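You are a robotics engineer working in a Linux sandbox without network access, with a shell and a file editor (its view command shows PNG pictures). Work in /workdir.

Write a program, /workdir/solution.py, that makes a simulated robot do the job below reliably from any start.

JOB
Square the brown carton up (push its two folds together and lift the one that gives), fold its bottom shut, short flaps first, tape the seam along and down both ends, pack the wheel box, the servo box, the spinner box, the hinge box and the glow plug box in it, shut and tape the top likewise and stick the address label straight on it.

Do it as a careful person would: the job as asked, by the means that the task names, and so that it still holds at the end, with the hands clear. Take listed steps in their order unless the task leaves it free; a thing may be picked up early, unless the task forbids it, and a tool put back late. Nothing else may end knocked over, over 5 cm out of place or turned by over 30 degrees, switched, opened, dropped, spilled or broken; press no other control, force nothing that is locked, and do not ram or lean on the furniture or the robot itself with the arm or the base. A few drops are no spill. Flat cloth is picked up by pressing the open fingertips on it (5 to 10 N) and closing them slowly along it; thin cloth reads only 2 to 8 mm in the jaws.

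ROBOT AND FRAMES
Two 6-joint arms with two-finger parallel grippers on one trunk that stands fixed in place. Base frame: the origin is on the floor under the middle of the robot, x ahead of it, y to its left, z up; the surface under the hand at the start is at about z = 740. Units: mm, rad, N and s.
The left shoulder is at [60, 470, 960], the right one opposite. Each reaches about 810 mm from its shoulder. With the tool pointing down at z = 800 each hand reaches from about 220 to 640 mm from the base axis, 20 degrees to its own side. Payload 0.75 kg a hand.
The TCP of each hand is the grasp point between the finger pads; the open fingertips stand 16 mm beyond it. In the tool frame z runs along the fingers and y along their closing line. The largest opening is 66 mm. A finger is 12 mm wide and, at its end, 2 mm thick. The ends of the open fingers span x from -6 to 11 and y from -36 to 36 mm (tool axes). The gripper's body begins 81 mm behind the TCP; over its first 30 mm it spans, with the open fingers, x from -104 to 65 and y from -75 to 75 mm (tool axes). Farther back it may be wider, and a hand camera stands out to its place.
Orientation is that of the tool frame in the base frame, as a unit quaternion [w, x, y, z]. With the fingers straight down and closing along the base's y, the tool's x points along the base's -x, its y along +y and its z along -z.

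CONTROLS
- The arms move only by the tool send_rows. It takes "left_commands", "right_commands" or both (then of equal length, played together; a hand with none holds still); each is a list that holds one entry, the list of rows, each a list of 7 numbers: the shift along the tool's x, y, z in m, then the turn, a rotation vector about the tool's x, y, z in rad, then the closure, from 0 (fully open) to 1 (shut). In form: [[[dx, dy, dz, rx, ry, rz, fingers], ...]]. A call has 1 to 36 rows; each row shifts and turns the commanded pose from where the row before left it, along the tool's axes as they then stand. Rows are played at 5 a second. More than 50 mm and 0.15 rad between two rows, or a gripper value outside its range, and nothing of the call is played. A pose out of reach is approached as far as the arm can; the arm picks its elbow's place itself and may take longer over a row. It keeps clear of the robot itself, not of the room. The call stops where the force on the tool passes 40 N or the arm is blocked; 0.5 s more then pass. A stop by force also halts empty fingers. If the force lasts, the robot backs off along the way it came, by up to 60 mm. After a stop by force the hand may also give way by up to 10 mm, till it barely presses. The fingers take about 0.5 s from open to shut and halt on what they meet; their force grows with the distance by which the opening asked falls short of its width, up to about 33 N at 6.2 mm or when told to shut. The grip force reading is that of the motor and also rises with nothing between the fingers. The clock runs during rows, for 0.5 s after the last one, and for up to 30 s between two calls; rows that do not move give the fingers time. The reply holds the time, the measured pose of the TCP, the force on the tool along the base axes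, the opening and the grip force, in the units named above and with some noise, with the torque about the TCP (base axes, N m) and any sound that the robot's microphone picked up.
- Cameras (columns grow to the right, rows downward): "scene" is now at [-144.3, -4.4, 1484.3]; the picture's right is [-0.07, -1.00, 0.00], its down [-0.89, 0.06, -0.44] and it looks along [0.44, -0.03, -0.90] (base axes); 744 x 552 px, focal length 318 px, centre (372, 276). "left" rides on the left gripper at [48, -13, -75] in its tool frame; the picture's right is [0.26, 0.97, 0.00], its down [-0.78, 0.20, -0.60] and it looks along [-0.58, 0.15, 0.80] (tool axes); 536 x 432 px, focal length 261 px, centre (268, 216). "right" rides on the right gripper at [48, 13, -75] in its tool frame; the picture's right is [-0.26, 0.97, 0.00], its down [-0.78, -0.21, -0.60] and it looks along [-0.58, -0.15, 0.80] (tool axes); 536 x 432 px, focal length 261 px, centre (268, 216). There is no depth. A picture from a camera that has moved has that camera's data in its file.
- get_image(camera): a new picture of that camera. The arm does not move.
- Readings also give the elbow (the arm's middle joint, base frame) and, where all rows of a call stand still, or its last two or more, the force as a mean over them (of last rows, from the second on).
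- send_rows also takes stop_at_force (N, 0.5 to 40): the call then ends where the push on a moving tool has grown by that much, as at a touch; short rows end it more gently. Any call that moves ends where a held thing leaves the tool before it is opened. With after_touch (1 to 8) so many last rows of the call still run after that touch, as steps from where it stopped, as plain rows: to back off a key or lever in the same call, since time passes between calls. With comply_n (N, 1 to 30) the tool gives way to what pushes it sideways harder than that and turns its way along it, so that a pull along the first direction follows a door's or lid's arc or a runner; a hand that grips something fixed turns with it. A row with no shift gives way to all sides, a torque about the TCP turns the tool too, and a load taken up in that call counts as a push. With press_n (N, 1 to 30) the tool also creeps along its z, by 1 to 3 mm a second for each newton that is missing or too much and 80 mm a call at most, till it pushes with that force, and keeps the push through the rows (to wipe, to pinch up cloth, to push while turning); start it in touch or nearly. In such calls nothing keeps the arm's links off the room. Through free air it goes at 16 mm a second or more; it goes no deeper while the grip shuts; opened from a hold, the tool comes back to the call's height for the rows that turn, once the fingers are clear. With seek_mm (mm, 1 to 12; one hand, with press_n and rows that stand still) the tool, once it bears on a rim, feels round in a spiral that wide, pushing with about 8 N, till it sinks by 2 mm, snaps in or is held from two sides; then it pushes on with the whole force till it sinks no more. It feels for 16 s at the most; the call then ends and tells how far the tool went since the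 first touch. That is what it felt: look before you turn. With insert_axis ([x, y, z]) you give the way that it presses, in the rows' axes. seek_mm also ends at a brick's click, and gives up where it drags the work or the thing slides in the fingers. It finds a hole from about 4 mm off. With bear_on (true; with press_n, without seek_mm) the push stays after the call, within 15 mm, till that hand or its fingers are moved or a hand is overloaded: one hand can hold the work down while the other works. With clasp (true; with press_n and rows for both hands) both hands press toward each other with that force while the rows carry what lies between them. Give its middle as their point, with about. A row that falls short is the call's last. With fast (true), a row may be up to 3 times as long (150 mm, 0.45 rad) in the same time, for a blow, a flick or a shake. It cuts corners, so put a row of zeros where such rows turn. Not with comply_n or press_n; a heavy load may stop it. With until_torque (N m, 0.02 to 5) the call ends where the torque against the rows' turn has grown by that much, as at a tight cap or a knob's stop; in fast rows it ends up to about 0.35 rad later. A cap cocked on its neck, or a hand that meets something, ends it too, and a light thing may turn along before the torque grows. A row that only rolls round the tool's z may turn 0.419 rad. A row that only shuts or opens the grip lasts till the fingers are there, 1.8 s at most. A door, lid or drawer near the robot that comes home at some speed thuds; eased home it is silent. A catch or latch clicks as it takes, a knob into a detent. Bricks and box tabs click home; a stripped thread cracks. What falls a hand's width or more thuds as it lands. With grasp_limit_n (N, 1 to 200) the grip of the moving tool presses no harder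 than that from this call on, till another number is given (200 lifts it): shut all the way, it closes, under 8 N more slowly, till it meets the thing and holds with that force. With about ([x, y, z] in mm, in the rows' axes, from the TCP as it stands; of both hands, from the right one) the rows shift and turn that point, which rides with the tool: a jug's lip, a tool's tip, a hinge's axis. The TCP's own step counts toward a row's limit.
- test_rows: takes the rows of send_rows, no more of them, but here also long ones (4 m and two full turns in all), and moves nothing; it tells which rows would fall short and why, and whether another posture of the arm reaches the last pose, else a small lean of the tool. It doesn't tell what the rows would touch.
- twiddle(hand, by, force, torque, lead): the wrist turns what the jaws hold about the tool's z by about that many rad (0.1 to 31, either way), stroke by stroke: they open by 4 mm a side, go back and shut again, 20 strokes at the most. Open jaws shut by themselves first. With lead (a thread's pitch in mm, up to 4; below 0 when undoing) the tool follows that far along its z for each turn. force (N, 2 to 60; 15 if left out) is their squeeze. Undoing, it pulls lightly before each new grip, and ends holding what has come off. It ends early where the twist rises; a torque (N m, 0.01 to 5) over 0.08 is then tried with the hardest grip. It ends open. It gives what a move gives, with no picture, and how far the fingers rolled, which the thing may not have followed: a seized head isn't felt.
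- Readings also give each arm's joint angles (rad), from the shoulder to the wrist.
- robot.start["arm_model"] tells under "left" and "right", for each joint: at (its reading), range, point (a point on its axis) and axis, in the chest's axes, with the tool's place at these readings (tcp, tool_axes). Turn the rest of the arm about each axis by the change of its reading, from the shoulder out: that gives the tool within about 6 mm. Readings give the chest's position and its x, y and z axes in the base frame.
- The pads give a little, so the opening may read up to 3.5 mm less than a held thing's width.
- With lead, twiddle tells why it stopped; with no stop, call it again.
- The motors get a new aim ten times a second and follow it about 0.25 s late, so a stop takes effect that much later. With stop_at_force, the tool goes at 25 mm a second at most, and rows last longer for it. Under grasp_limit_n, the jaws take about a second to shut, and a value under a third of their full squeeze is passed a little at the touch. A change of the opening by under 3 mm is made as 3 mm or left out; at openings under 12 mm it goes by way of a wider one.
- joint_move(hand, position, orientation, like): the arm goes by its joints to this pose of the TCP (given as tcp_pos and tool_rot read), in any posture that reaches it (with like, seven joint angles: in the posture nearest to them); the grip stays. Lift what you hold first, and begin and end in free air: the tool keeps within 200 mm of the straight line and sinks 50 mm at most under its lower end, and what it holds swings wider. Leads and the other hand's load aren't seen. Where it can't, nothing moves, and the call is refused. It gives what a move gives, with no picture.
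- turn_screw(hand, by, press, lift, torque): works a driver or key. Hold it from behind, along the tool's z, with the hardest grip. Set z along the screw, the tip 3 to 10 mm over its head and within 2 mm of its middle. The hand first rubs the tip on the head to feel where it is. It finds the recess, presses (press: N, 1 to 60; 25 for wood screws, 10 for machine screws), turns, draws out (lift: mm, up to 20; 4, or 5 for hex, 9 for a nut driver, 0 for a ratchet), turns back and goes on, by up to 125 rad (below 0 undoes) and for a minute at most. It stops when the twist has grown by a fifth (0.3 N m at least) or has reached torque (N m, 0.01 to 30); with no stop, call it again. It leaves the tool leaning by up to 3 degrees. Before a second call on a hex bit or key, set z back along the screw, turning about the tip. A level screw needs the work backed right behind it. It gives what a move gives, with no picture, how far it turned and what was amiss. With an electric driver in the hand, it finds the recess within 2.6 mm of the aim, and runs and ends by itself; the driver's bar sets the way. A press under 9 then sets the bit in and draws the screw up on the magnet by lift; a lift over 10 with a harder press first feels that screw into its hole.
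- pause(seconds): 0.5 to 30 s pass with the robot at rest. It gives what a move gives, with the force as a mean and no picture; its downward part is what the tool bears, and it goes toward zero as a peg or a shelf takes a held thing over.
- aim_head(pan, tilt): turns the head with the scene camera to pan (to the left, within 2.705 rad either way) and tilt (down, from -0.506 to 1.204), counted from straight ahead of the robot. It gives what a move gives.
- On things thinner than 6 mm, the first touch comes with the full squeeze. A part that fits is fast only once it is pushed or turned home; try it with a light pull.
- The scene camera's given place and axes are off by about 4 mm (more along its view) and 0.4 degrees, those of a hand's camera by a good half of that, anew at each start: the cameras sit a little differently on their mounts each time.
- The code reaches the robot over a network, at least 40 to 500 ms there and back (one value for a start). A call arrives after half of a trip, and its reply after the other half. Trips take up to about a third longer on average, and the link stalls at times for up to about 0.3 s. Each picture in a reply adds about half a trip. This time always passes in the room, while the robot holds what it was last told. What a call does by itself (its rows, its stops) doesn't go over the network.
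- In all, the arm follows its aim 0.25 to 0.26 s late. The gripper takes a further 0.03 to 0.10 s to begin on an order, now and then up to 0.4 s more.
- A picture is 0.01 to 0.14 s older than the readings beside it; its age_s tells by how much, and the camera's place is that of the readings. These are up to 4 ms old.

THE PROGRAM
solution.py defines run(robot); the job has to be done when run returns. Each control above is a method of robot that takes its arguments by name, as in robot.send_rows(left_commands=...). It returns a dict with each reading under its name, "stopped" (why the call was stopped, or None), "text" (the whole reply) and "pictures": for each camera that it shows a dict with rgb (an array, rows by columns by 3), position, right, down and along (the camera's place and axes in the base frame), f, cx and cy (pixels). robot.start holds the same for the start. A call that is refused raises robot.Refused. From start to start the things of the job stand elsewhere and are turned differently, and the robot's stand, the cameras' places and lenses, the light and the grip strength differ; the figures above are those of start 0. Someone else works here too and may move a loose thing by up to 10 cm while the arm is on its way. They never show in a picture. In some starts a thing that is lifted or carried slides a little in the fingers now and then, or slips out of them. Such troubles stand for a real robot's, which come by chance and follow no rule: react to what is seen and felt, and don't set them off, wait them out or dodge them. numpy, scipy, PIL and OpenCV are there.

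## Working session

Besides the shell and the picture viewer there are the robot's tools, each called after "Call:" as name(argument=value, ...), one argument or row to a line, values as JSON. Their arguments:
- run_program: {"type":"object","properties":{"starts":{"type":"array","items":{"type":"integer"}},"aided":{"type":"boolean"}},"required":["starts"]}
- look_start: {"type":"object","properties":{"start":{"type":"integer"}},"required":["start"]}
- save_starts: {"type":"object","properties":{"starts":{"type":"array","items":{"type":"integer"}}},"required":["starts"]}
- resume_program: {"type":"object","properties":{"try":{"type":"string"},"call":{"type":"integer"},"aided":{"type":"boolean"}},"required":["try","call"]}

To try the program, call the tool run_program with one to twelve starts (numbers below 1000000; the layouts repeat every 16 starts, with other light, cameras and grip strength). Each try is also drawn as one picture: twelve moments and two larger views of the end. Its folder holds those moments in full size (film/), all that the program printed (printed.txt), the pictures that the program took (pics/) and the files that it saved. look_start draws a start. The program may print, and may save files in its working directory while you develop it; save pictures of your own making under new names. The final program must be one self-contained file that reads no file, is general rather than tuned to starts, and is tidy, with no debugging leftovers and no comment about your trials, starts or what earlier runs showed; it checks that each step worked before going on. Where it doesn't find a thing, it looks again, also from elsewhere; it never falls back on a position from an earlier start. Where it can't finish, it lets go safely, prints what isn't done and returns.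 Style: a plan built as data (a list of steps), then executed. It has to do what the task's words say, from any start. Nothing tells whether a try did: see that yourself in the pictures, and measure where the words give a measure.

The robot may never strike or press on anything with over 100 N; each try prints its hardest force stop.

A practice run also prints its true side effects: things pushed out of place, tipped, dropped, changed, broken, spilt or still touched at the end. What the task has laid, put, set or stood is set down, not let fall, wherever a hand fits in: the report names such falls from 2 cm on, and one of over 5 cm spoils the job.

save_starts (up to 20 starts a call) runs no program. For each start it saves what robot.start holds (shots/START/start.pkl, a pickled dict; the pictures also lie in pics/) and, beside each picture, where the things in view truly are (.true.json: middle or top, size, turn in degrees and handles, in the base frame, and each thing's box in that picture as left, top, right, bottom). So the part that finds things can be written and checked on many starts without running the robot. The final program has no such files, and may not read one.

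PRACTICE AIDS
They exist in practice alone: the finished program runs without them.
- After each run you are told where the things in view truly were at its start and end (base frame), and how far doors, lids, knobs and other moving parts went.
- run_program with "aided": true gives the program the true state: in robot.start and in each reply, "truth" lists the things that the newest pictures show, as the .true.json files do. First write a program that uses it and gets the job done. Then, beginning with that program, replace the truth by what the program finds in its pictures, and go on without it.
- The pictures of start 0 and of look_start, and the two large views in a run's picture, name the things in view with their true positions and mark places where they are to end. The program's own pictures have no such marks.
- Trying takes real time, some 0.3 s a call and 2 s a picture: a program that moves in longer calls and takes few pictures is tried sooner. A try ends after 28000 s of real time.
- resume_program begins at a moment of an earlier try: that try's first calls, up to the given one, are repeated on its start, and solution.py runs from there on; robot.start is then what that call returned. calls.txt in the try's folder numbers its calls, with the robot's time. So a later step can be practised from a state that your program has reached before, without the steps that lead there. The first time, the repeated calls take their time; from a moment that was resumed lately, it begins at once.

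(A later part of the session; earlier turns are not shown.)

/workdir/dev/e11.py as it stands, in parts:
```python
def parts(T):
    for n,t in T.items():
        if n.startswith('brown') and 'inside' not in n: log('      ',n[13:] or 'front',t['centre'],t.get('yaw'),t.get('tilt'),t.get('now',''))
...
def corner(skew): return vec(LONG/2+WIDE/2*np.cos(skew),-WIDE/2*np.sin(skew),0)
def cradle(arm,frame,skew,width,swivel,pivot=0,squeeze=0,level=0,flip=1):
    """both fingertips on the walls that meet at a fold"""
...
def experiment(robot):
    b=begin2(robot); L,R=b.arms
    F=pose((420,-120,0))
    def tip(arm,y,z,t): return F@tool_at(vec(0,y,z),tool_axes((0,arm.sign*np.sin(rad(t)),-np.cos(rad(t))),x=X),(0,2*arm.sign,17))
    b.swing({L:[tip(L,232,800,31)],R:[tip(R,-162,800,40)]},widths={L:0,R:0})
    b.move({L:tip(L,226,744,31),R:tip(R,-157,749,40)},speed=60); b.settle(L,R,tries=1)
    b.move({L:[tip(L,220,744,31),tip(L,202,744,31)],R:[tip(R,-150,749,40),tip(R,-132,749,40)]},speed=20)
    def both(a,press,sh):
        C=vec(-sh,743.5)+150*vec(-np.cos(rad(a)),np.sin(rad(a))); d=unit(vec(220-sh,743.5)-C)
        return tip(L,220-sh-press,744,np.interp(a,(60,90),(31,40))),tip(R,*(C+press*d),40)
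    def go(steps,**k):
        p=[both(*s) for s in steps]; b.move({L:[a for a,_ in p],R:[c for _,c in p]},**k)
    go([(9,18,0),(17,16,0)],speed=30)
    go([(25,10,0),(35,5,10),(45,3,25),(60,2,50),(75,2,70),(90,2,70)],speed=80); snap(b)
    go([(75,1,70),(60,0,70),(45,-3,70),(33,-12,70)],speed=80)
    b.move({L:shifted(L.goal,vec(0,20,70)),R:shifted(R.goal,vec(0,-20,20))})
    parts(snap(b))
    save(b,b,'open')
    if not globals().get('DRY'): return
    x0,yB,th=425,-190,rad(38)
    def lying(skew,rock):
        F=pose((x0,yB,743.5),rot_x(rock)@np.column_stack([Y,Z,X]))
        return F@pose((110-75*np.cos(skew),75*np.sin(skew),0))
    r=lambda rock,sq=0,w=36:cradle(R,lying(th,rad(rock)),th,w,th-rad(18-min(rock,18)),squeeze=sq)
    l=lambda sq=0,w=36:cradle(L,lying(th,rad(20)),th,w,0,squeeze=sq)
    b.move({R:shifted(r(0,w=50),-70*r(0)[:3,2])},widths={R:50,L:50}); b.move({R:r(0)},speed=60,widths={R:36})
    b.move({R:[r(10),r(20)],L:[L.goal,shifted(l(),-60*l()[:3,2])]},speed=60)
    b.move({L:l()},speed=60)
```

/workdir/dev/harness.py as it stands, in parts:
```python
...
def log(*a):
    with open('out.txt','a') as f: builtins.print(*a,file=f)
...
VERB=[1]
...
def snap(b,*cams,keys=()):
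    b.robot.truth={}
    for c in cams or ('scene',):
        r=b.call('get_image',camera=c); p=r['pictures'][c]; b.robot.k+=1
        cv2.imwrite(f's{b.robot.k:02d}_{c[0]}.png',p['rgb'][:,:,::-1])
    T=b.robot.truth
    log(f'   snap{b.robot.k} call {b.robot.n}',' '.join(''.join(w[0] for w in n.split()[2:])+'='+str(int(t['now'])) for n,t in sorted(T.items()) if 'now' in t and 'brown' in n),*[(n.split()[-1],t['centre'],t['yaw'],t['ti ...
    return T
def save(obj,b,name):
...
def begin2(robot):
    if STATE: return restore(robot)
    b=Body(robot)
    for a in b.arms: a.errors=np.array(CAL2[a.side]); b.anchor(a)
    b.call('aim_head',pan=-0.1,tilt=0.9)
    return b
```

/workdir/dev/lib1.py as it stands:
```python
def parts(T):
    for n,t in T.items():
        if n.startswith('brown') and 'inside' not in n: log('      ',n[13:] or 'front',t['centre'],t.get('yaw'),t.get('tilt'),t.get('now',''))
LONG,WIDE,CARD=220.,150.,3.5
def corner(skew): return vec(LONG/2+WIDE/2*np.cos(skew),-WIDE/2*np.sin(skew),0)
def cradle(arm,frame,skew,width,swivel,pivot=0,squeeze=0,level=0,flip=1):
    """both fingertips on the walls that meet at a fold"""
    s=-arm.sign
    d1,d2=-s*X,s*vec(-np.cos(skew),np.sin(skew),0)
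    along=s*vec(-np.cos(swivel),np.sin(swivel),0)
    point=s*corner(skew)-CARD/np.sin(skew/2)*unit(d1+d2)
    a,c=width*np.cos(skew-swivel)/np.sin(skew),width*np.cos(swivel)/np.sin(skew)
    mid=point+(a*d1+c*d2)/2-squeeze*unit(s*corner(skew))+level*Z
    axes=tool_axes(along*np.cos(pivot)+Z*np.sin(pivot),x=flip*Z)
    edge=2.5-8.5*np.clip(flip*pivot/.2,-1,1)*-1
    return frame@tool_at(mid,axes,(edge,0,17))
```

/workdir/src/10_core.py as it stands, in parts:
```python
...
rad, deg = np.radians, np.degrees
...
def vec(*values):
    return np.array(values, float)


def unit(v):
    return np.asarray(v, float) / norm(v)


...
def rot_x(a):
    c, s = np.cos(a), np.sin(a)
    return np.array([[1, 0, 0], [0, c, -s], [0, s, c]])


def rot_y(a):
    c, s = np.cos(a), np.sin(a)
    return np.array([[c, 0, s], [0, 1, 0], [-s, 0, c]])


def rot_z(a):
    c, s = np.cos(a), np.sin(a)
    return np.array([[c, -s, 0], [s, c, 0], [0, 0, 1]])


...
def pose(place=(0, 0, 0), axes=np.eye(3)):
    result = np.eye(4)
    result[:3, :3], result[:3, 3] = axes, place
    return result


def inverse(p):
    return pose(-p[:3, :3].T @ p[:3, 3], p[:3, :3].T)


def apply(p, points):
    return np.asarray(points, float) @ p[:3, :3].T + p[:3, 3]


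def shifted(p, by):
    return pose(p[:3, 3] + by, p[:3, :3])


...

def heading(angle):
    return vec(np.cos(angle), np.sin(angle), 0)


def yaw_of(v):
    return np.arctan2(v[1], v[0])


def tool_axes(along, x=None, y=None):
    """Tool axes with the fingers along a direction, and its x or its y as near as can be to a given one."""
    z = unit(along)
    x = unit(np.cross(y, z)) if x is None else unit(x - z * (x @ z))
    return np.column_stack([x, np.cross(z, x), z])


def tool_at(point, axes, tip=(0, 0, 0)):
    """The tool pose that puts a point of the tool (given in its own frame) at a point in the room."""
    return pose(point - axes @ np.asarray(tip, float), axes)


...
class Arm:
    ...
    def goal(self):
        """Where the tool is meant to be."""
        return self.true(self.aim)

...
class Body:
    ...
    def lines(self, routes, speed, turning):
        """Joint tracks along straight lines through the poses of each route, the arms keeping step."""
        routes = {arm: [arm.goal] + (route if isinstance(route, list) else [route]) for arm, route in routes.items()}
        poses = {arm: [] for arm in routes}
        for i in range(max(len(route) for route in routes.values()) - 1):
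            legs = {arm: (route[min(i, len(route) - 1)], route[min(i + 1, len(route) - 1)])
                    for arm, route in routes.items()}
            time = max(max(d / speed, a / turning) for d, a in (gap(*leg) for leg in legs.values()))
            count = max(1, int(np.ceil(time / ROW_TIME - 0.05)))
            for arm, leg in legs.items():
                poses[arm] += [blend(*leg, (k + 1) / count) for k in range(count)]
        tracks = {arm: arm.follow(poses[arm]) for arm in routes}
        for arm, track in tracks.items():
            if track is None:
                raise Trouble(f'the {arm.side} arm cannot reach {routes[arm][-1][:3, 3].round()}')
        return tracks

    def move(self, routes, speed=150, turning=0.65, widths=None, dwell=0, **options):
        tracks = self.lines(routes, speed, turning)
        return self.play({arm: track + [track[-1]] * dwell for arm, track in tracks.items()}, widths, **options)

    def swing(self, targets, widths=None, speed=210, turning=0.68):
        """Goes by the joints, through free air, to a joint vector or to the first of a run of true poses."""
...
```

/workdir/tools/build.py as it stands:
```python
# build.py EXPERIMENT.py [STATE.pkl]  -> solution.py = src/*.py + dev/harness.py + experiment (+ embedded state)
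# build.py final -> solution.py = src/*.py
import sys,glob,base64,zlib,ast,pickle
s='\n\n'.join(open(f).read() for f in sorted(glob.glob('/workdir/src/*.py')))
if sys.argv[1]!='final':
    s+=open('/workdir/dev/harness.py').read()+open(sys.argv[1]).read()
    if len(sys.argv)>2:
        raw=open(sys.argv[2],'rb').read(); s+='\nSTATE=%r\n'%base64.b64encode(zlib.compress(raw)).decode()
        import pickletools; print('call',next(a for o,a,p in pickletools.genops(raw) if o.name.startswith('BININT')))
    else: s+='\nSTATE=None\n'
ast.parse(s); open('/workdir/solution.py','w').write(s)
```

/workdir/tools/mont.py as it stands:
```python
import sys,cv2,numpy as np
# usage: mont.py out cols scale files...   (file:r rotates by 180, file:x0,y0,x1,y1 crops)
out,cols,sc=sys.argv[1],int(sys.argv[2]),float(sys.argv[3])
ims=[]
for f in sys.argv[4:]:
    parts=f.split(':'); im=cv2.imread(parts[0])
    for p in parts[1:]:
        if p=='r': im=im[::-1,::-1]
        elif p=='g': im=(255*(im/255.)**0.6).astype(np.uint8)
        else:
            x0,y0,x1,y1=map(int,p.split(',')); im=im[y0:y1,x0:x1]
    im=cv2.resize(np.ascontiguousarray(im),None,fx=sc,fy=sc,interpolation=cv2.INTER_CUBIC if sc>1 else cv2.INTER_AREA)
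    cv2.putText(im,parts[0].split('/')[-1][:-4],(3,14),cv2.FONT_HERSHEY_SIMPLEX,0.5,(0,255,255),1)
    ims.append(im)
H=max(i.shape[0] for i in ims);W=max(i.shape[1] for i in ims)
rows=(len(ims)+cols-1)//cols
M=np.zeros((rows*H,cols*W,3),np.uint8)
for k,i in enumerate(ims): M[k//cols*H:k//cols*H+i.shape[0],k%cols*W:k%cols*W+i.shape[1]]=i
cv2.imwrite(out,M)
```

```bash
cd /workdir && python3 - <<'E'
s=open('src/10_core.py').read()
s=s.replace('''        """Joint tracks along straight lines through the poses of each route, the arms keeping step."""''','''        """Joint tracks along straight lines through the poses of each route, the arms keeping step,
        and how many legs of the routes are done after each row."""''')
s=s.replace('''        poses = {arm: [] for arm in routes}
        for i in range(max''','''        poses, done = {arm: [] for arm in routes}, []
        for i in range(max''')
s=s.replace('''            for arm, leg in legs.items():
                poses[arm] +=''','''            done += [i + (k + 1) / count for k in range(count)]
            for arm, leg in legs.items():
                poses[arm] +=''')
s=s.replace('''        return tracks

    def move(self, routes, speed=150, turning=0.65, widths=None, dwell=0, **options):
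        tracks = self.lines(routes, speed, turning)
''','''        return tracks, done

    def move(self, routes, speed=150, turning=0.65, widths=None, dwell=0, **options):
        """Follows routes of true poses. A hand's width is one number, or one for each pose of its route."""
        tracks, done = self.lines(routes, speed, turning)
        widths = {arm: np.interp(done + done[-1:] * dwell, 1 + np.arange(np.size(w)), np.ravel(w))
                  for arm, w in (widths or {}).items()}
''')
s=s.replace('''def heading(angle):''','''def between(keys, parts=4):
    """Rows of numbers in even steps from each key row to the next."""
    keys = np.array(keys, float)
    return [keys[0]] + [a + (b - a) * (k + 1) / parts for a, b in zip(keys, keys[1:]) for k in range(parts)]


def heading(angle):''')
open('src/10_core.py','w').write(s)
s=open('/workdir/dev/e11.py').read()
s=s[:s.index("    if not globals().get('DRY')")].replace("parts(snap(b))","T=snap(b); parts(T)")+'''    x0,yB,th=425,-190,rad(38)
    if T: x0,yB,th=T['brown carton']['centre'][0],T['brown carton']['centre'][1]-110,rad(T['brown carton left wall']['now'])
    def lying(skew,rock):
        F=pose((x0,yB,743.5),rot_x(rock)@np.column_stack([Y,Z,X]))
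        return F@pose((110-75*np.cos(skew),75*np.sin(skew),0))
    r=lambda rock,sq=0,w=36:cradle(R,lying(th,rad(rock)),th,w,th-rad(18-min(rock,18)),squeeze=sq)
    l=lambda sq=0,w=36:cradle(L,lying(th,rad(20)),th,w,0,squeeze=sq)
    b.move({R:shifted(r(0,w=50),-50*r(0)[:3,2])},widths={R:50,L:50}); b.move({R:r(0)},speed=60,widths={R:36},dwell=2); snap(b)
    b.move({R:[r(10),r(20)],L:[L.goal,shifted(l(),-60*l()[:3,2])]},speed=60,widths={L:50}); snap(b)
    b.move({L:l()},speed=60,widths={L:36},dwell=2); snap(b,'scene','left','right')
    def held(x,y,z,az,roll,incl,skew,w,sl,sr,pivot,sq):
        skew=rad(skew); c=corner(skew)
        F=pose((x,y,740+z),rot_z(rad(az-90))@rot_y(rad(roll))@rot_x(rad(incl)-yaw_of(c))@np.column_stack([Y,Z,X]))
        return cradle(L,F,skew,w,sl*skew,rad(pivot),sq),cradle(R,F,skew,w,sr*skew,rad(pivot),sq),w
    def carry(keys,**k):
        p=[held(*q) for q in between(keys,3)][1:]; w=[q[2] for q in p]
        b.move({L:[q[0] for q in p],R:[q[1] for q in p]},widths={L:w,R:w},**k)
    c=lying(th,rad(20))[:3,3]; inc=20+deg(yaw_of(corner(th)))
    K=[(c[0],c[1],c[2]-740,90,0,inc,deg(th),36,0,1,0,0),(c[0],c[1],100,90,0,0,60,44,.25,.7,0,3),(c[0],c[1],150,90,0,0,85,56,.45,.5,0,3),
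       (410,-100,190,95,45,0,88,56,.5,.45,10,3),(400,-100,160,100,90,0,90,56,.5,.45,25,3),(400,-100,121,100,90,0,90,56,.5,.45,25,3),
       (400,-100,124,100,90,0,127,66,.5,.45,25,3),(400,-100,124,112,90,0,100,66,.5,.35,25,0),(400,-100,124,124,90,0,88,66,.5,.25,25,-2)]
    carry(K[0:3],speed=80); snap(b)
    carry(K[2:5]); snap(b)
    carry(K[4:6],speed=60); snap(b)
    carry(K[5:7],speed=60); snap(b)
    carry(K[6:9],speed=80); snap(b)
    b.move({a:shifted(a.goal,-60*a.goal[:3,2]+20*Z) for a in b.arms}); parts(snap(b))
    save(b,b,'stand')
'''
open('/workdir/dev/e11.py','w').write(s)
E
python3 tools/build.py dev/e11.py && python3 tools/dry.py
```

```text
   6s 26 l[420. 119. 816.] r[ 420. -291.  814.] {'lq5': 0.02}
   8s 5 l[420. 113. 760.] r[ 420. -286.  763.] {'lbench': 34.27, 'rfeed': 2.0}
  10s 7 l[420.  89. 760.] r[ 420. -261.  763.] {'lbench': 34.27, 'rfeed': 2.0}
  12s 7 l[420.  91. 760.] r[ 420. -257.  800.] {'lbench': 34.27, 'rfeed': 2.0}
  15s 13 l[420.  37. 758.] r[ 420. -198.  907.] {'rslack': 0.11, 'lbench': 27.19}
  18s 12 l[420.  49. 760.] r[ 420. -337.  842.] {'rslack': 0.14, 'lbench': 28.41}
  20s 3 l[420.  69. 830.] r[ 420. -357.  862.] 
save open
  21s 4 r[ 422. -313.  839.] 
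  23s 5 r[ 422. -285.  828.] {'rfeed': 12.7}
  25s 8 r[ 422. -310.  798.] l[423.  50. 846.] {'rbench': 11.5, 'rfeed': -0.5}
  27s 7 l[422.  -6. 826.] {'lbench': 43.13}
  29s 7 l[422. -30. 895.] r[ 422. -285.  889.] {'lbench': 46.99, 'rfeed': -0.5}Traceback (most recent call last):
  File "/workdir/tools/dry.py", line 30, in <module>
    G['experiment'](Rb())
    ~~~~~~~~~~~~~~~^^^^^^
  File "<string>", line 483, in experiment
  File "<string>", line 477, in carry
  File "<string>", line 323, in move
  File "<string>", line 318, in lines
sol.Trouble: the right arm cannot reach [ 415. -218.  917.]
```

```bash
cd /workdir && python3 - <<'E'
s=open('/workdir/dev/e11.py').read()
s=s.replace("b.swing({L:[tip(L,232,800,31)],R:[tip(R,-162,800,40)]}","later=lambda a:[tool_at(vec(420,-100-120*a.sign,900),tool_axes(a.sign*Y,x=X)),tool_at(vec(420,-100-120*a.sign,900),tool_axes(a.sign*Y,x=-Z))]\n    b.swing({L:[tip(L,232,800,31)]+later(L),R:[tip(R,-162,800,40)]+later(R)}")
open('/workdir/dev/e11.py','w').write(s)
E
python3 tools/build.py dev/e11.py && python3 tools/dry.py
```

```text
   6s 26 l[420. 119. 816.] r[ 420. -291.  814.] {'lq5': 0.04, 'rq5': 0.0}
   8s 5 l[420. 113. 760.] r[ 420. -286.  763.] {'lbench': 34.27, 'rfeed': 2.0}
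  10s 7 l[420.  89. 760.] r[ 420. -261.  763.] {'lbench': 34.27, 'rfeed': 2.0}
  12s 7 l[420.  91. 760.] r[ 420. -257.  800.] {'lbench': 34.27, 'rfeed': 2.0}
  15s 13 l[420.  37. 758.] r[ 420. -198.  907.] {'lbench': 27.19}
  18s 12 l[420.  49. 760.] r[ 420. -337.  842.] {'lbench': 28.41}
  20s 3 l[420.  69. 830.] r[ 420. -357.  862.] 
save open
  21s 4 r[ 423. -313.  839.] 
  23s 5 r[ 422. -285.  828.] {'rfeed': 12.7}
  25s 8 r[ 422. -310.  798.] l[423.  50. 846.] {'rbench': 11.5, 'rfeed': -0.5}
  27s 7 l[422.  -6. 826.] {'lbench': 43.13}
  29s 7 l[422. -30. 895.] r[ 422. -285.  889.] {'lbench': 46.99, 'rfeed': -0.5}
  34s 18 l[382.  17. 917.] r[ 415. -218.  917.] 
  35s 6 l[382.  17. 878.] r[ 415. -218.  878.] 
  37s 3 l[386. -18. 881.] r[ 407. -187.  881.] 
  39s 6 l[336.   1. 881.] r[ 454. -213.  881.] 
  40s 3 l[298.  40. 927.] r[ 474. -263.  927.] 
save stand
```

```bash
cd /workdir && sed -i 's/carry(K\[5:7\],speed=60)/carry(K[5:7],speed=30)/' dev/e11.py && python3 tools/build.py dev/e11.py && cat > tools/show <<'E'
#!/bin/bash
# show [crop] [cols] [scale]: out.txt and montage of the scene snaps of the last run
D=$(/workdir/tools/last); cat $D/out.txt | sed 's/  */ /g'; rm -f /workdir/v/a.png
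python3 /workdir/tools/mont.py /workdir/v/a.png ${2:-4} ${3:-1.3} $(for f in $D/s*_s.png; do echo $f:g:${1:-200,130,560,400}; done)
E
chmod +x tools/show
```

```text
(no output)
```

Call:
run_program(
  starts=[2],
  aided=true,
)

```text
start 2: the program ran to its end; ended at 25 s after 13 calls; force stops 0; side effects: none; picture: runs/028_start2/film.png
truly, at the start (base frame, mm): brown carton middle [420.0, -10.0, 742.0], turned -90.0 degrees; wheel box middle [407.0, 209.0, 753.0], turned 68.0 degrees; brown carton inside top [375.0, -10.0, 818.0], turned -90.0 degrees; servo box middle [318.0, 365.0, 755.0], turned -176.0 degrees; spinner box middle [278.0, 212.0, 760.0], turned 89.0 degrees; hinge box middle [498.0, 342.0, 750.0], turned -34.0 degrees; glow plug box middle [283.0, 283.0, 751.0], turned 179.0 degrees; address label middle [555.0, -375.0, 815.0], turned -90.0 degrees; brown carton front bottom flap middle [331.0, -10.0, 742.0], turned to 0.0 degrees (shut 90.0, open 0.0); brown carton left bottom flap middle [335.0, 25.0, 748.0], turned to 0.0 degrees (shut 90.0, open 0.0); brown carton back bottom flap middle [331.0, -160.0, 751.0], turned to 0.0 degrees (shut 90.0, open 0.0); brown carton left wall middle [420.0, 25.0, 748.0], turned to 2.0 degrees (shut 90.0, open 0.0); brown carton back wall middle [420.0, -160.0, 751.0], turned to 178.0 degrees (shut 90.0, open 0.0); brown carton left top flap middle [505.0, 25.0, 748.0], turned to 0.0 degrees (shut 90.0, open 0.0); brown carton front top flap middle [509.0, -10.0, 742.0], turned to 0.0 degrees (shut 90.0, open 0.0); brown carton back top flap middle [509.0, -160.0, 751.0], turned to 0.0 degrees (shut 90.0, open 0.0)
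truly, at the end (base frame, mm): brown carton middle [421.0, -36.0, 742.0], turned -89.0 degrees; wheel box middle [407.0, 209.0, 753.0], turned 68.0 degrees; brown carton inside top [377.0, -37.0, 818.0], turned -89.0 degrees; servo box middle [318.0, 365.0, 755.0], turned -176.0 degrees; spinner box middle [278.0, 212.0, 760.0], turned 89.0 degrees; hinge box middle [498.0, 342.0, 750.0], turned -34.0 degrees; glow plug box middle [283.0, 283.0, 751.0], turned 179.0 degrees; address label middle [555.0, -375.0, 815.0], turned -90.0 degrees; brown carton left wall middle [421.0, -1.0, 748.0], turned to 2.0 degrees (shut 90.0, open 0.0); brown carton left top flap middle [506.0, 1.0, 748.0], turned to 0.0 degrees (shut 90.0, open 0.0); brown carton left bottom flap middle [336.0, -3.0, 748.0], turned to 0.0 degrees (shut 90.0, open 0.0); brown carton front top flap middle [510.0, -34.0, 742.0], turned to 0.0 degrees (shut 90.0, open 0.0); brown carton front bottom flap middle [333.0, -38.0, 742.0], turned to 0.0 degrees (shut 90.0, open 0.0); brown carton right wall middle [425.0, -221.0, 744.0], turned to 2.0 degrees (shut 90.0, open 0.0); label feeder middle [581.0, -375.0, 777.0], turned -90.0 degrees; blue tape gun middle [454.0, -518.0, 769.0], turned 5.0 degrees
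truly, parts that move: brown carton front bottom flap turns from 90 (shut) to 0 (open) degrees: 0 at the start, 0 to 0 on the way, 0 at the end; brown carton left bottom flap turns from 90 (shut) to 0 (open) degrees: 0 at the start, 0 to 0 on the way, 0 at the end; brown carton back bottom flap turns from 90 (shut) to 0 (open) degrees: 0 at the start, 0 to 0 on the way, 0 at the end; brown carton left wall turns from 90 (shut) to 0 (open) degrees: 2 at the start, 2 to 2 on the way, 2 at the end; brown carton back wall turns from 90 (shut) to 0 (open) degrees: 178 at the start, 178 to 178 on the way, 178 at the end; brown carton left top flap turns from 90 (shut) to 0 (open) degrees: 0 at the start, 0 to 0 on the way, 0 at the end; brown carton front top flap turns from 90 (shut) to 0 (open) degrees: 0 at the start, 0 to 0 on the way, 0 at the end; brown carton back top flap turns from 90 (shut) to 0 (open) degrees: 0 at the start, 0 to 0 on the way, 0 at the end
```

```bash
cd /workdir && tools/show
```

```text
 4 9s l goal [420. 119. 816.] err [ 1.2 -3.5 0.8] 0.2 F [ 0. -0.1 1.5] w 0.0 g 25.8 
 4 9s r goal [ 420. -291. 814.] err [ 4.6 -0.2 3. ] 0.4 F [1. 0.5 1.5] w 0.0 g 25.4 
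 5 11s l goal [420. 113. 760.] err [0.6 0.2 0.9] 0.3 F [-4.3 3.4 2.4] w 0.0 g 25.3 
 5 11s r goal [ 420. -286. 763.] err [ 1.7 -0.6 0.4] 0.3 F [-4.1 -1.9 3.1] w 0.0 g 26.2 
 6 12s r goal [ 420. -286. 763.] err [ 0.6 0.5 -1. ] 0.3 F [ 6.3 -0.3 -4.5] w 0.0 g 25.7 
 7 14s l goal [420. 89. 760.] err [4.2 3. 2.2] 0.6 F [-4.8 7.9 7.1] w 0.0 g 25.5 
 7 14s r goal [ 420. -261. 763.] err [ 4.6 -5.5 -1.2] 0.7 F [-5. -6.4 2.9] w 0.0 g 26.2 
 8 16s l goal [420. 91. 760.] err [ 3.1 -0.1 2.4] 0.5 F [ 2.9 -2.2 -2.1] w 0.0 g 25.5 
 8 16s r goal [ 420. -257. 800.] err [ 0.7 0.7 -2. ] 0.4 F [ 3.7 -0.1 -4.7] w 0.0 g 26.1 
 9 20s l goal [420. 37. 758.] err [ 2.8 -1.3 2.5] 0.5 F [ 2.3 -0.2 3.8] w 0.0 g 25.0 
 9 20s r goal [ 420. -198. 907.] err [-0.5 1.7 -0.2] 0.2 F [-5.7 -3.3 1.2] w 0.0 g 25.9 
 snap1 call 10 bbf=0 btf=0 bw=178 fbf=0 ftf=0 lbf=0 ltf=0 lw=2 ('carton', [424.0, -46.0, 742.0], -90.0, 0)
 11 23s l goal [420. 49. 760.] err [-1.4 -2.6 2.6] 0.2 F [ 7. -7.2 -1.3] w 0.0 g 25.4 
 11 23s r goal [ 420. -337. 842.] err [-1.1 0.4 1.4] 0.3 F [ 0.7 -0.4 1.8] w 0.0 g 25.5 
 12 25s l goal [420. 69. 830.] err [ 0.8 -1.2 -3.4] 0.4 F [ 5.9 -5.5 -3.4] w 0.0 g 25.3 
 12 25s r goal [ 420. -357. 862.] err [0.6 0.2 0.4] 0.6 F [-0.8 0.8 -5.5] w 0.0 g 25.6 
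 snap2 call 13 bw=178 fbf=0 ftf=0 lbf=0 ltf=0 lw=2 ('carton', [421.0, -36.0, 742.0], -89.0, 0)
 front [421.0, -36.0, 742.0] -89.0 0 
 left wall [421.0, -1.0, 748.0] None None 2.0
 left top flap [506.0, 1.0, 748.0] None None 0.0
 left bottom flap [336.0, -3.0, 748.0] None None 0.0
 front top flap [510.0, -34.0, 742.0] None None 0.0
 front bottom flap [333.0, -38.0, 742.0] None None 0.0
 back wall [424.0, -186.0, 751.0] None None 178.0
== saved open at call 13 t 24.6
Traceback (most recent call last):
 File "solution.py", line 418, in run
 try: experiment(Spy(robot))
 ~~~~~~~~~~^^^^^^^^^^^^
 File "solution.py", line 469, in experiment
 b.move({R:shifted(r(0,w=50),-50*r(0)[:3,2])},widths={R:50,L:50}); b.move({R:r(0)},speed=60,widths={R:36},dwell=2); snap(b)
 ~~~~~~^^^^^^^^^^^^^^^^^^^^^^^^^^^^^^^^^^^^^^^^^^^^^^^^^^^^^^^^^^
 File "solution.py", line 323, in move
 tracks, done = self.lines(routes, speed, turning)
 ~~~~~~~~~~^^^^^^^^^^^^^^^^^^^^^^^^
 File "solution.py", line 318, in lines
 raise Trouble(f'the {arm.side} arm cannot reach {routes[arm][-1][:3, 3].round()}')
sol.Trouble: the right arm cannot reach [418. 809. 710.]
```

View /workdir/v/a.png

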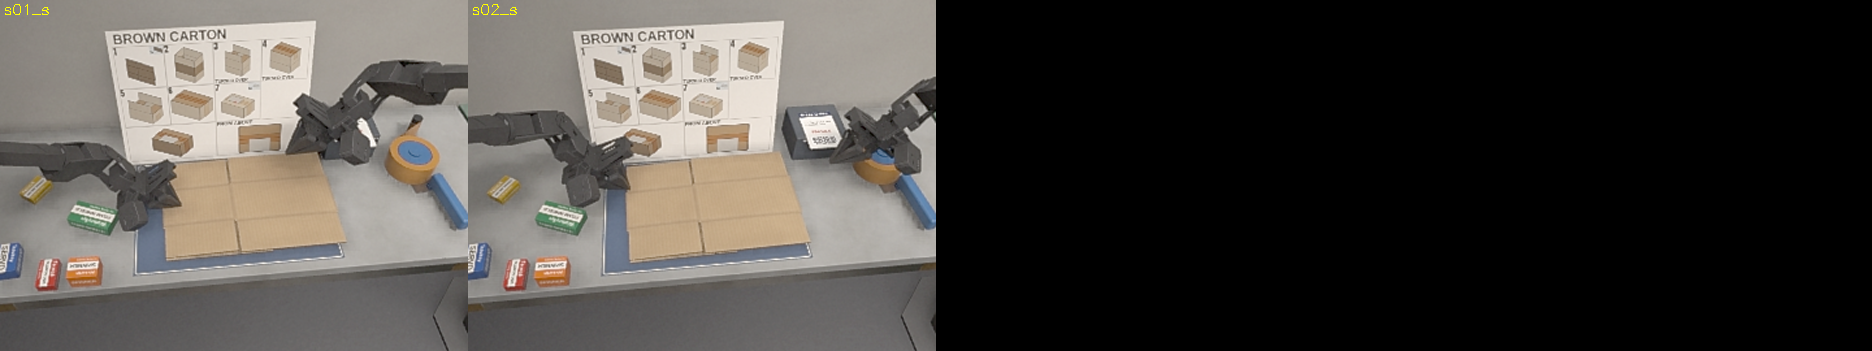

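```bash
cd /workdir && cat dev/lib1.py > dev/e12.py; cat >> dev/e12.py <<'E'
def experiment(robot):
    b=begin2(robot); L,R=b.arms; VERB[0]=0
    F=pose((410,-120,0)); dz={L:0,R:0}
    def tip(arm,y,z,t): return F@tool_at(vec(0,y,z+dz[arm]),tool_axes((0,arm.sign*np.sin(rad(t)),-np.cos(rad(t))),x=X),(0,2*arm.sign,17))
    def now(arm): return apply(inverse(F)@arm.at,(0,2*arm.sign,17))-(0,0,dz[arm])
    later=lambda a:[tool_at(vec(420,-100-120*a.sign,900),tool_axes(a.sign*Y,x=X)),tool_at(vec(420,-100-120*a.sign,900),tool_axes(a.sign*Y,x=-Z))]
    b.swing({L:[tip(L,232,800,31)]+later(L),R:[tip(R,-162,800,40)]+later(R)},widths={L:0,R:0})
    b.move({L:tip(L,232,736,31),R:tip(R,-162,736,40)},speed=60,dwell=2); log('touch',now(L),now(R),L.force,R.force)
    dz={L:now(L)[2]-742,R:now(R)[2]-742.5}
    def both(a,press,zr):
        C=vec(0,743.5+zr-748.7)+150*vec(-np.cos(rad(a)),np.sin(rad(a))); d=unit(vec(220,743.5)-C)
        return tip(L,220-press,741.5,31),tip(R,*(C+press*d),40)
    def go(steps,zr,**k):
        p=[both(*s,zr) for s in steps]; b.move({L:[a for a,_ in p],R:[c for _,c in p]},**k)
        return f'{now(L)[1:]} {now(R)[1:]}'
    for seq in ([(2,18)],[(2,6),(12,6),(12,18)]):
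      for zr in (751,748,745):
        b.move({L:tip(L,230,747,31),R:tip(R,-160,756,40)},speed=60)
        s0=go([(2,-8)],zr,speed=40,dwell=1)
        s1=go(seq,zr,speed=25)
        s2=go([(17,16),(25,10)],zr,speed=40)
        log(seq,zr,s0,'|',s1,'|',s2); T=snap(b)
        go([(12,5),(2,0),(2,-10)],zr,speed=50)
        T=snap(b); t=T.get('brown carton')
        if t: F=pose(vec(t['centre'][0]-8,t['centre'][1],0),rot_z(rad(t['yaw']+90)))@pose((0,-110,0))
E
python3 tools/build.py dev/e12.py
```

```text
(no output)
```

Call:
run_program(
  starts=[2],
  aided=true,
)

```text
start 2: the program ran to its end; ended at 72 s after 47 calls; force stops 0; side effects: none; picture: runs/029_start2/film.png
truly, at the start (base frame, mm): brown carton middle [420.0, -10.0, 742.0], turned -90.0 degrees; wheel box middle [407.0, 209.0, 753.0], turned 68.0 degrees; brown carton inside top [375.0, -10.0, 818.0], turned -90.0 degrees; servo box middle [318.0, 365.0, 755.0], turned -176.0 degrees; spinner box middle [278.0, 212.0, 760.0], turned 89.0 degrees; hinge box middle [498.0, 342.0, 750.0], turned -34.0 degrees; glow plug box middle [283.0, 283.0, 751.0], turned 179.0 degrees; address label middle [555.0, -375.0, 815.0], turned -90.0 degrees; brown carton front bottom flap middle [331.0, -10.0, 742.0], turned to 0.0 degrees (shut 90.0, open 0.0); brown carton left bottom flap middle [335.0, 25.0, 748.0], turned to 0.0 degrees (shut 90.0, open 0.0); brown carton back bottom flap middle [331.0, -160.0, 751.0], turned to 0.0 degrees (shut 90.0, open 0.0); brown carton left wall middle [420.0, 25.0, 748.0], turned to 2.0 degrees (shut 90.0, open 0.0); brown carton back wall middle [420.0, -160.0, 751.0], turned to 178.0 degrees (shut 90.0, open 0.0); brown carton left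 top flap middle [505.0, 25.0, 748.0], turned to 0.0 degrees (shut 90.0, open 0.0); brown carton front top flap middle [509.0, -10.0, 742.0], turned to 0.0 degrees (shut 90.0, open 0.0); brown carton back top flap middle [509.0, -160.0, 751.0], turned to 0.0 degrees (shut 90.0, open 0.0)
truly, at the end (base frame, mm): brown carton middle [419.0, 9.0, 742.0], turned -95.0 degrees; wheel box middle [408.0, 220.0, 753.0], turned 69.0 degrees; brown carton inside top [375.0, 13.0, 818.0], turned -95.0 degrees; servo box middle [318.0, 365.0, 755.0], turned -176.0 degrees; spinner box middle [278.0, 212.0, 760.0], turned 89.0 degrees; hinge box middle [498.0, 342.0, 750.0], turned -34.0 degrees; glow plug box middle [283.0, 283.0, 751.0], turned 179.0 degrees; address label middle [555.0, -375.0, 815.0], turned -90.0 degrees; brown carton right wall middle [403.0, -174.0, 756.0], turned to 10.7 degrees (shut 90.0, open 0.0); brown carton left wall middle [422.0, 46.0, 759.0], turned to 10.7 degrees (shut 90.0, open 0.0); brown carton left bottom flap middle [338.0, 54.0, 759.0], turned to 0.0 degrees (shut 90.0, open 0.0); brown carton right bottom flap middle [318.0, -166.0, 756.0], turned to 0.1 degrees (shut 90.0, open 0.0); brown carton back wall middle [406.0, -137.0, 773.0], turned to 169.3 degrees (shut 90.0, open 0.0); brown carton right top flap middle [487.0, -181.0, 756.0], turned to 0.4 degrees (shut 90.0, open 0.0); brown carton left top flap middle [507.0, 38.0, 759.0], turned to -0.0 degrees (shut 90.0, open 0.0); brown carton front bottom flap middle [331.0, 17.0, 742.0], turned to 0.3 degrees (shut 90.0, open 0.0)
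truly, parts that move: brown carton front bottom flap turns from 90 (shut) to 0 (open) degrees: 0 at the start, 0 to 0.3 on the way, 0.3 at the end; brown carton left bottom flap turns from 90 (shut) to 0 (open) degrees: 0 at the start, 0 to 0 on the way, 0 at the end; brown carton back bottom flap turns from 90 (shut) to 0 (open) degrees: 0 at the start, 0 to 0 on the way, 0 at the end; brown carton left wall turns from 90 (shut) to 0 (open) degrees: 2 at the start, 2 to 30.9 on the way, 10.7 at the end; brown carton back wall turns from 90 (shut) to 0 (open) degrees: 178 at the start, 149.1 to 178 on the way, 169.3 at the end; brown carton left top flap turns from 90 (shut) to 0 (open) degrees: 0 at the start, 0 to 0 on the way, -0 at the end; brown carton front top flap turns from 90 (shut) to 0 (open) degrees: 0 at the start, 0 to 0.7 on the way, 0.1 at the end; brown carton back top flap turns from 90 (shut) to 0 (open) degrees: 0 at the start, 0 to 0 on the way, 0 at the end
```

```bash
cd /workdir && cat $(tools/last)/out.txt | sed 's/  */ /g; s/[a-z]*f=-*0 //g'
```

```text
touch [ 1.9 229.7 738.5] [ 0.9 -162.3 739.5] [-1.7 1.3 2.2] [-9.1 -4.3 12.9]
[(2, 18)] 751 [227.7 741.5] [-157.5 752.5] | [219.5 741.6] [-154.2 749.3] | [220.2 741.6] [-140.5 806. ]
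 snap1 call 10 bw=155 lw=24 ('carton', [427.0, -12.0, 742.0], -91.0, 0)
 snap2 call 12 bw=175 lw=4 ('carton', [416.0, -3.0, 742.0], -91.0, 0)
[(2, 18)] 748 [226.9 741.9] [-159.1 748.9] | [219.1 741.7] [-152.7 742.8] | [219.2 741.7] [-138.4 803.3]
 snap3 call 17 bw=153 lw=26 ('carton', [425.0, -6.0, 742.0], -92.0, 0)
 snap4 call 19 bw=174 lw=6 ('carton', [416.0, 4.0, 742.0], -92.0, 0)
[(2, 18)] 745 [227.4 742. ] [-157.9 745. ] | [218.9 741.6] [-150.7 742.3] | [219.6 741.7] [-135.5 798.4]
 snap5 call 24 bw=152 lw=27 ('carton', [423.0, 1.0, 742.0], -93.0, 0)
 snap6 call 26 bw=173 lw=7 ('carton', [416.0, 11.0, 742.0], -93.0, 0)
[(2, 6), (12, 6), (12, 18)] 751 [227. 742.5] [-158.5 751.4] | [219.3 741.6] [-147.9 771.2] | [219.5 741.6] [-134.8 805.9]
 snap7 call 31 bw=150 lw=29 ('carton', [424.0, 7.0, 742.0], -94.0, 0)
 snap8 call 33 bw=172 lw=7 ('carton', [416.0, 17.0, 742.0], -94.0, 0)
[(2, 6), (12, 6), (12, 18)] 748 [227.5 741.8] [-157.9 749.6] | [219.3 741.7] [-145.9 769.7] | [219.4 741.8] [-133. 802.8]
 snap9 call 38 bw=150 lw=29 ('carton', [424.0, 13.0, 742.0], -94.0, 0)
 snap10 call 40 bw=170 lw=10 ('carton', [419.0, 14.0, 742.0], -95.0, 0)
[(2, 6), (12, 6), (12, 18)] 745 [227.9 741.5] [-156.8 745.5] | [219. 741.5] [-143.9 766.5] | [218.7 741.8] [-130.6 799.1]
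 snap11 call 45 bw=149 lw=30 ('carton', [422.0, 9.0, 742.0], -95.0, 0)
 snap12 call 47 bw=169 lw=10 ('carton', [419.0, 9.0, 742.0], -95.0, 0)
```

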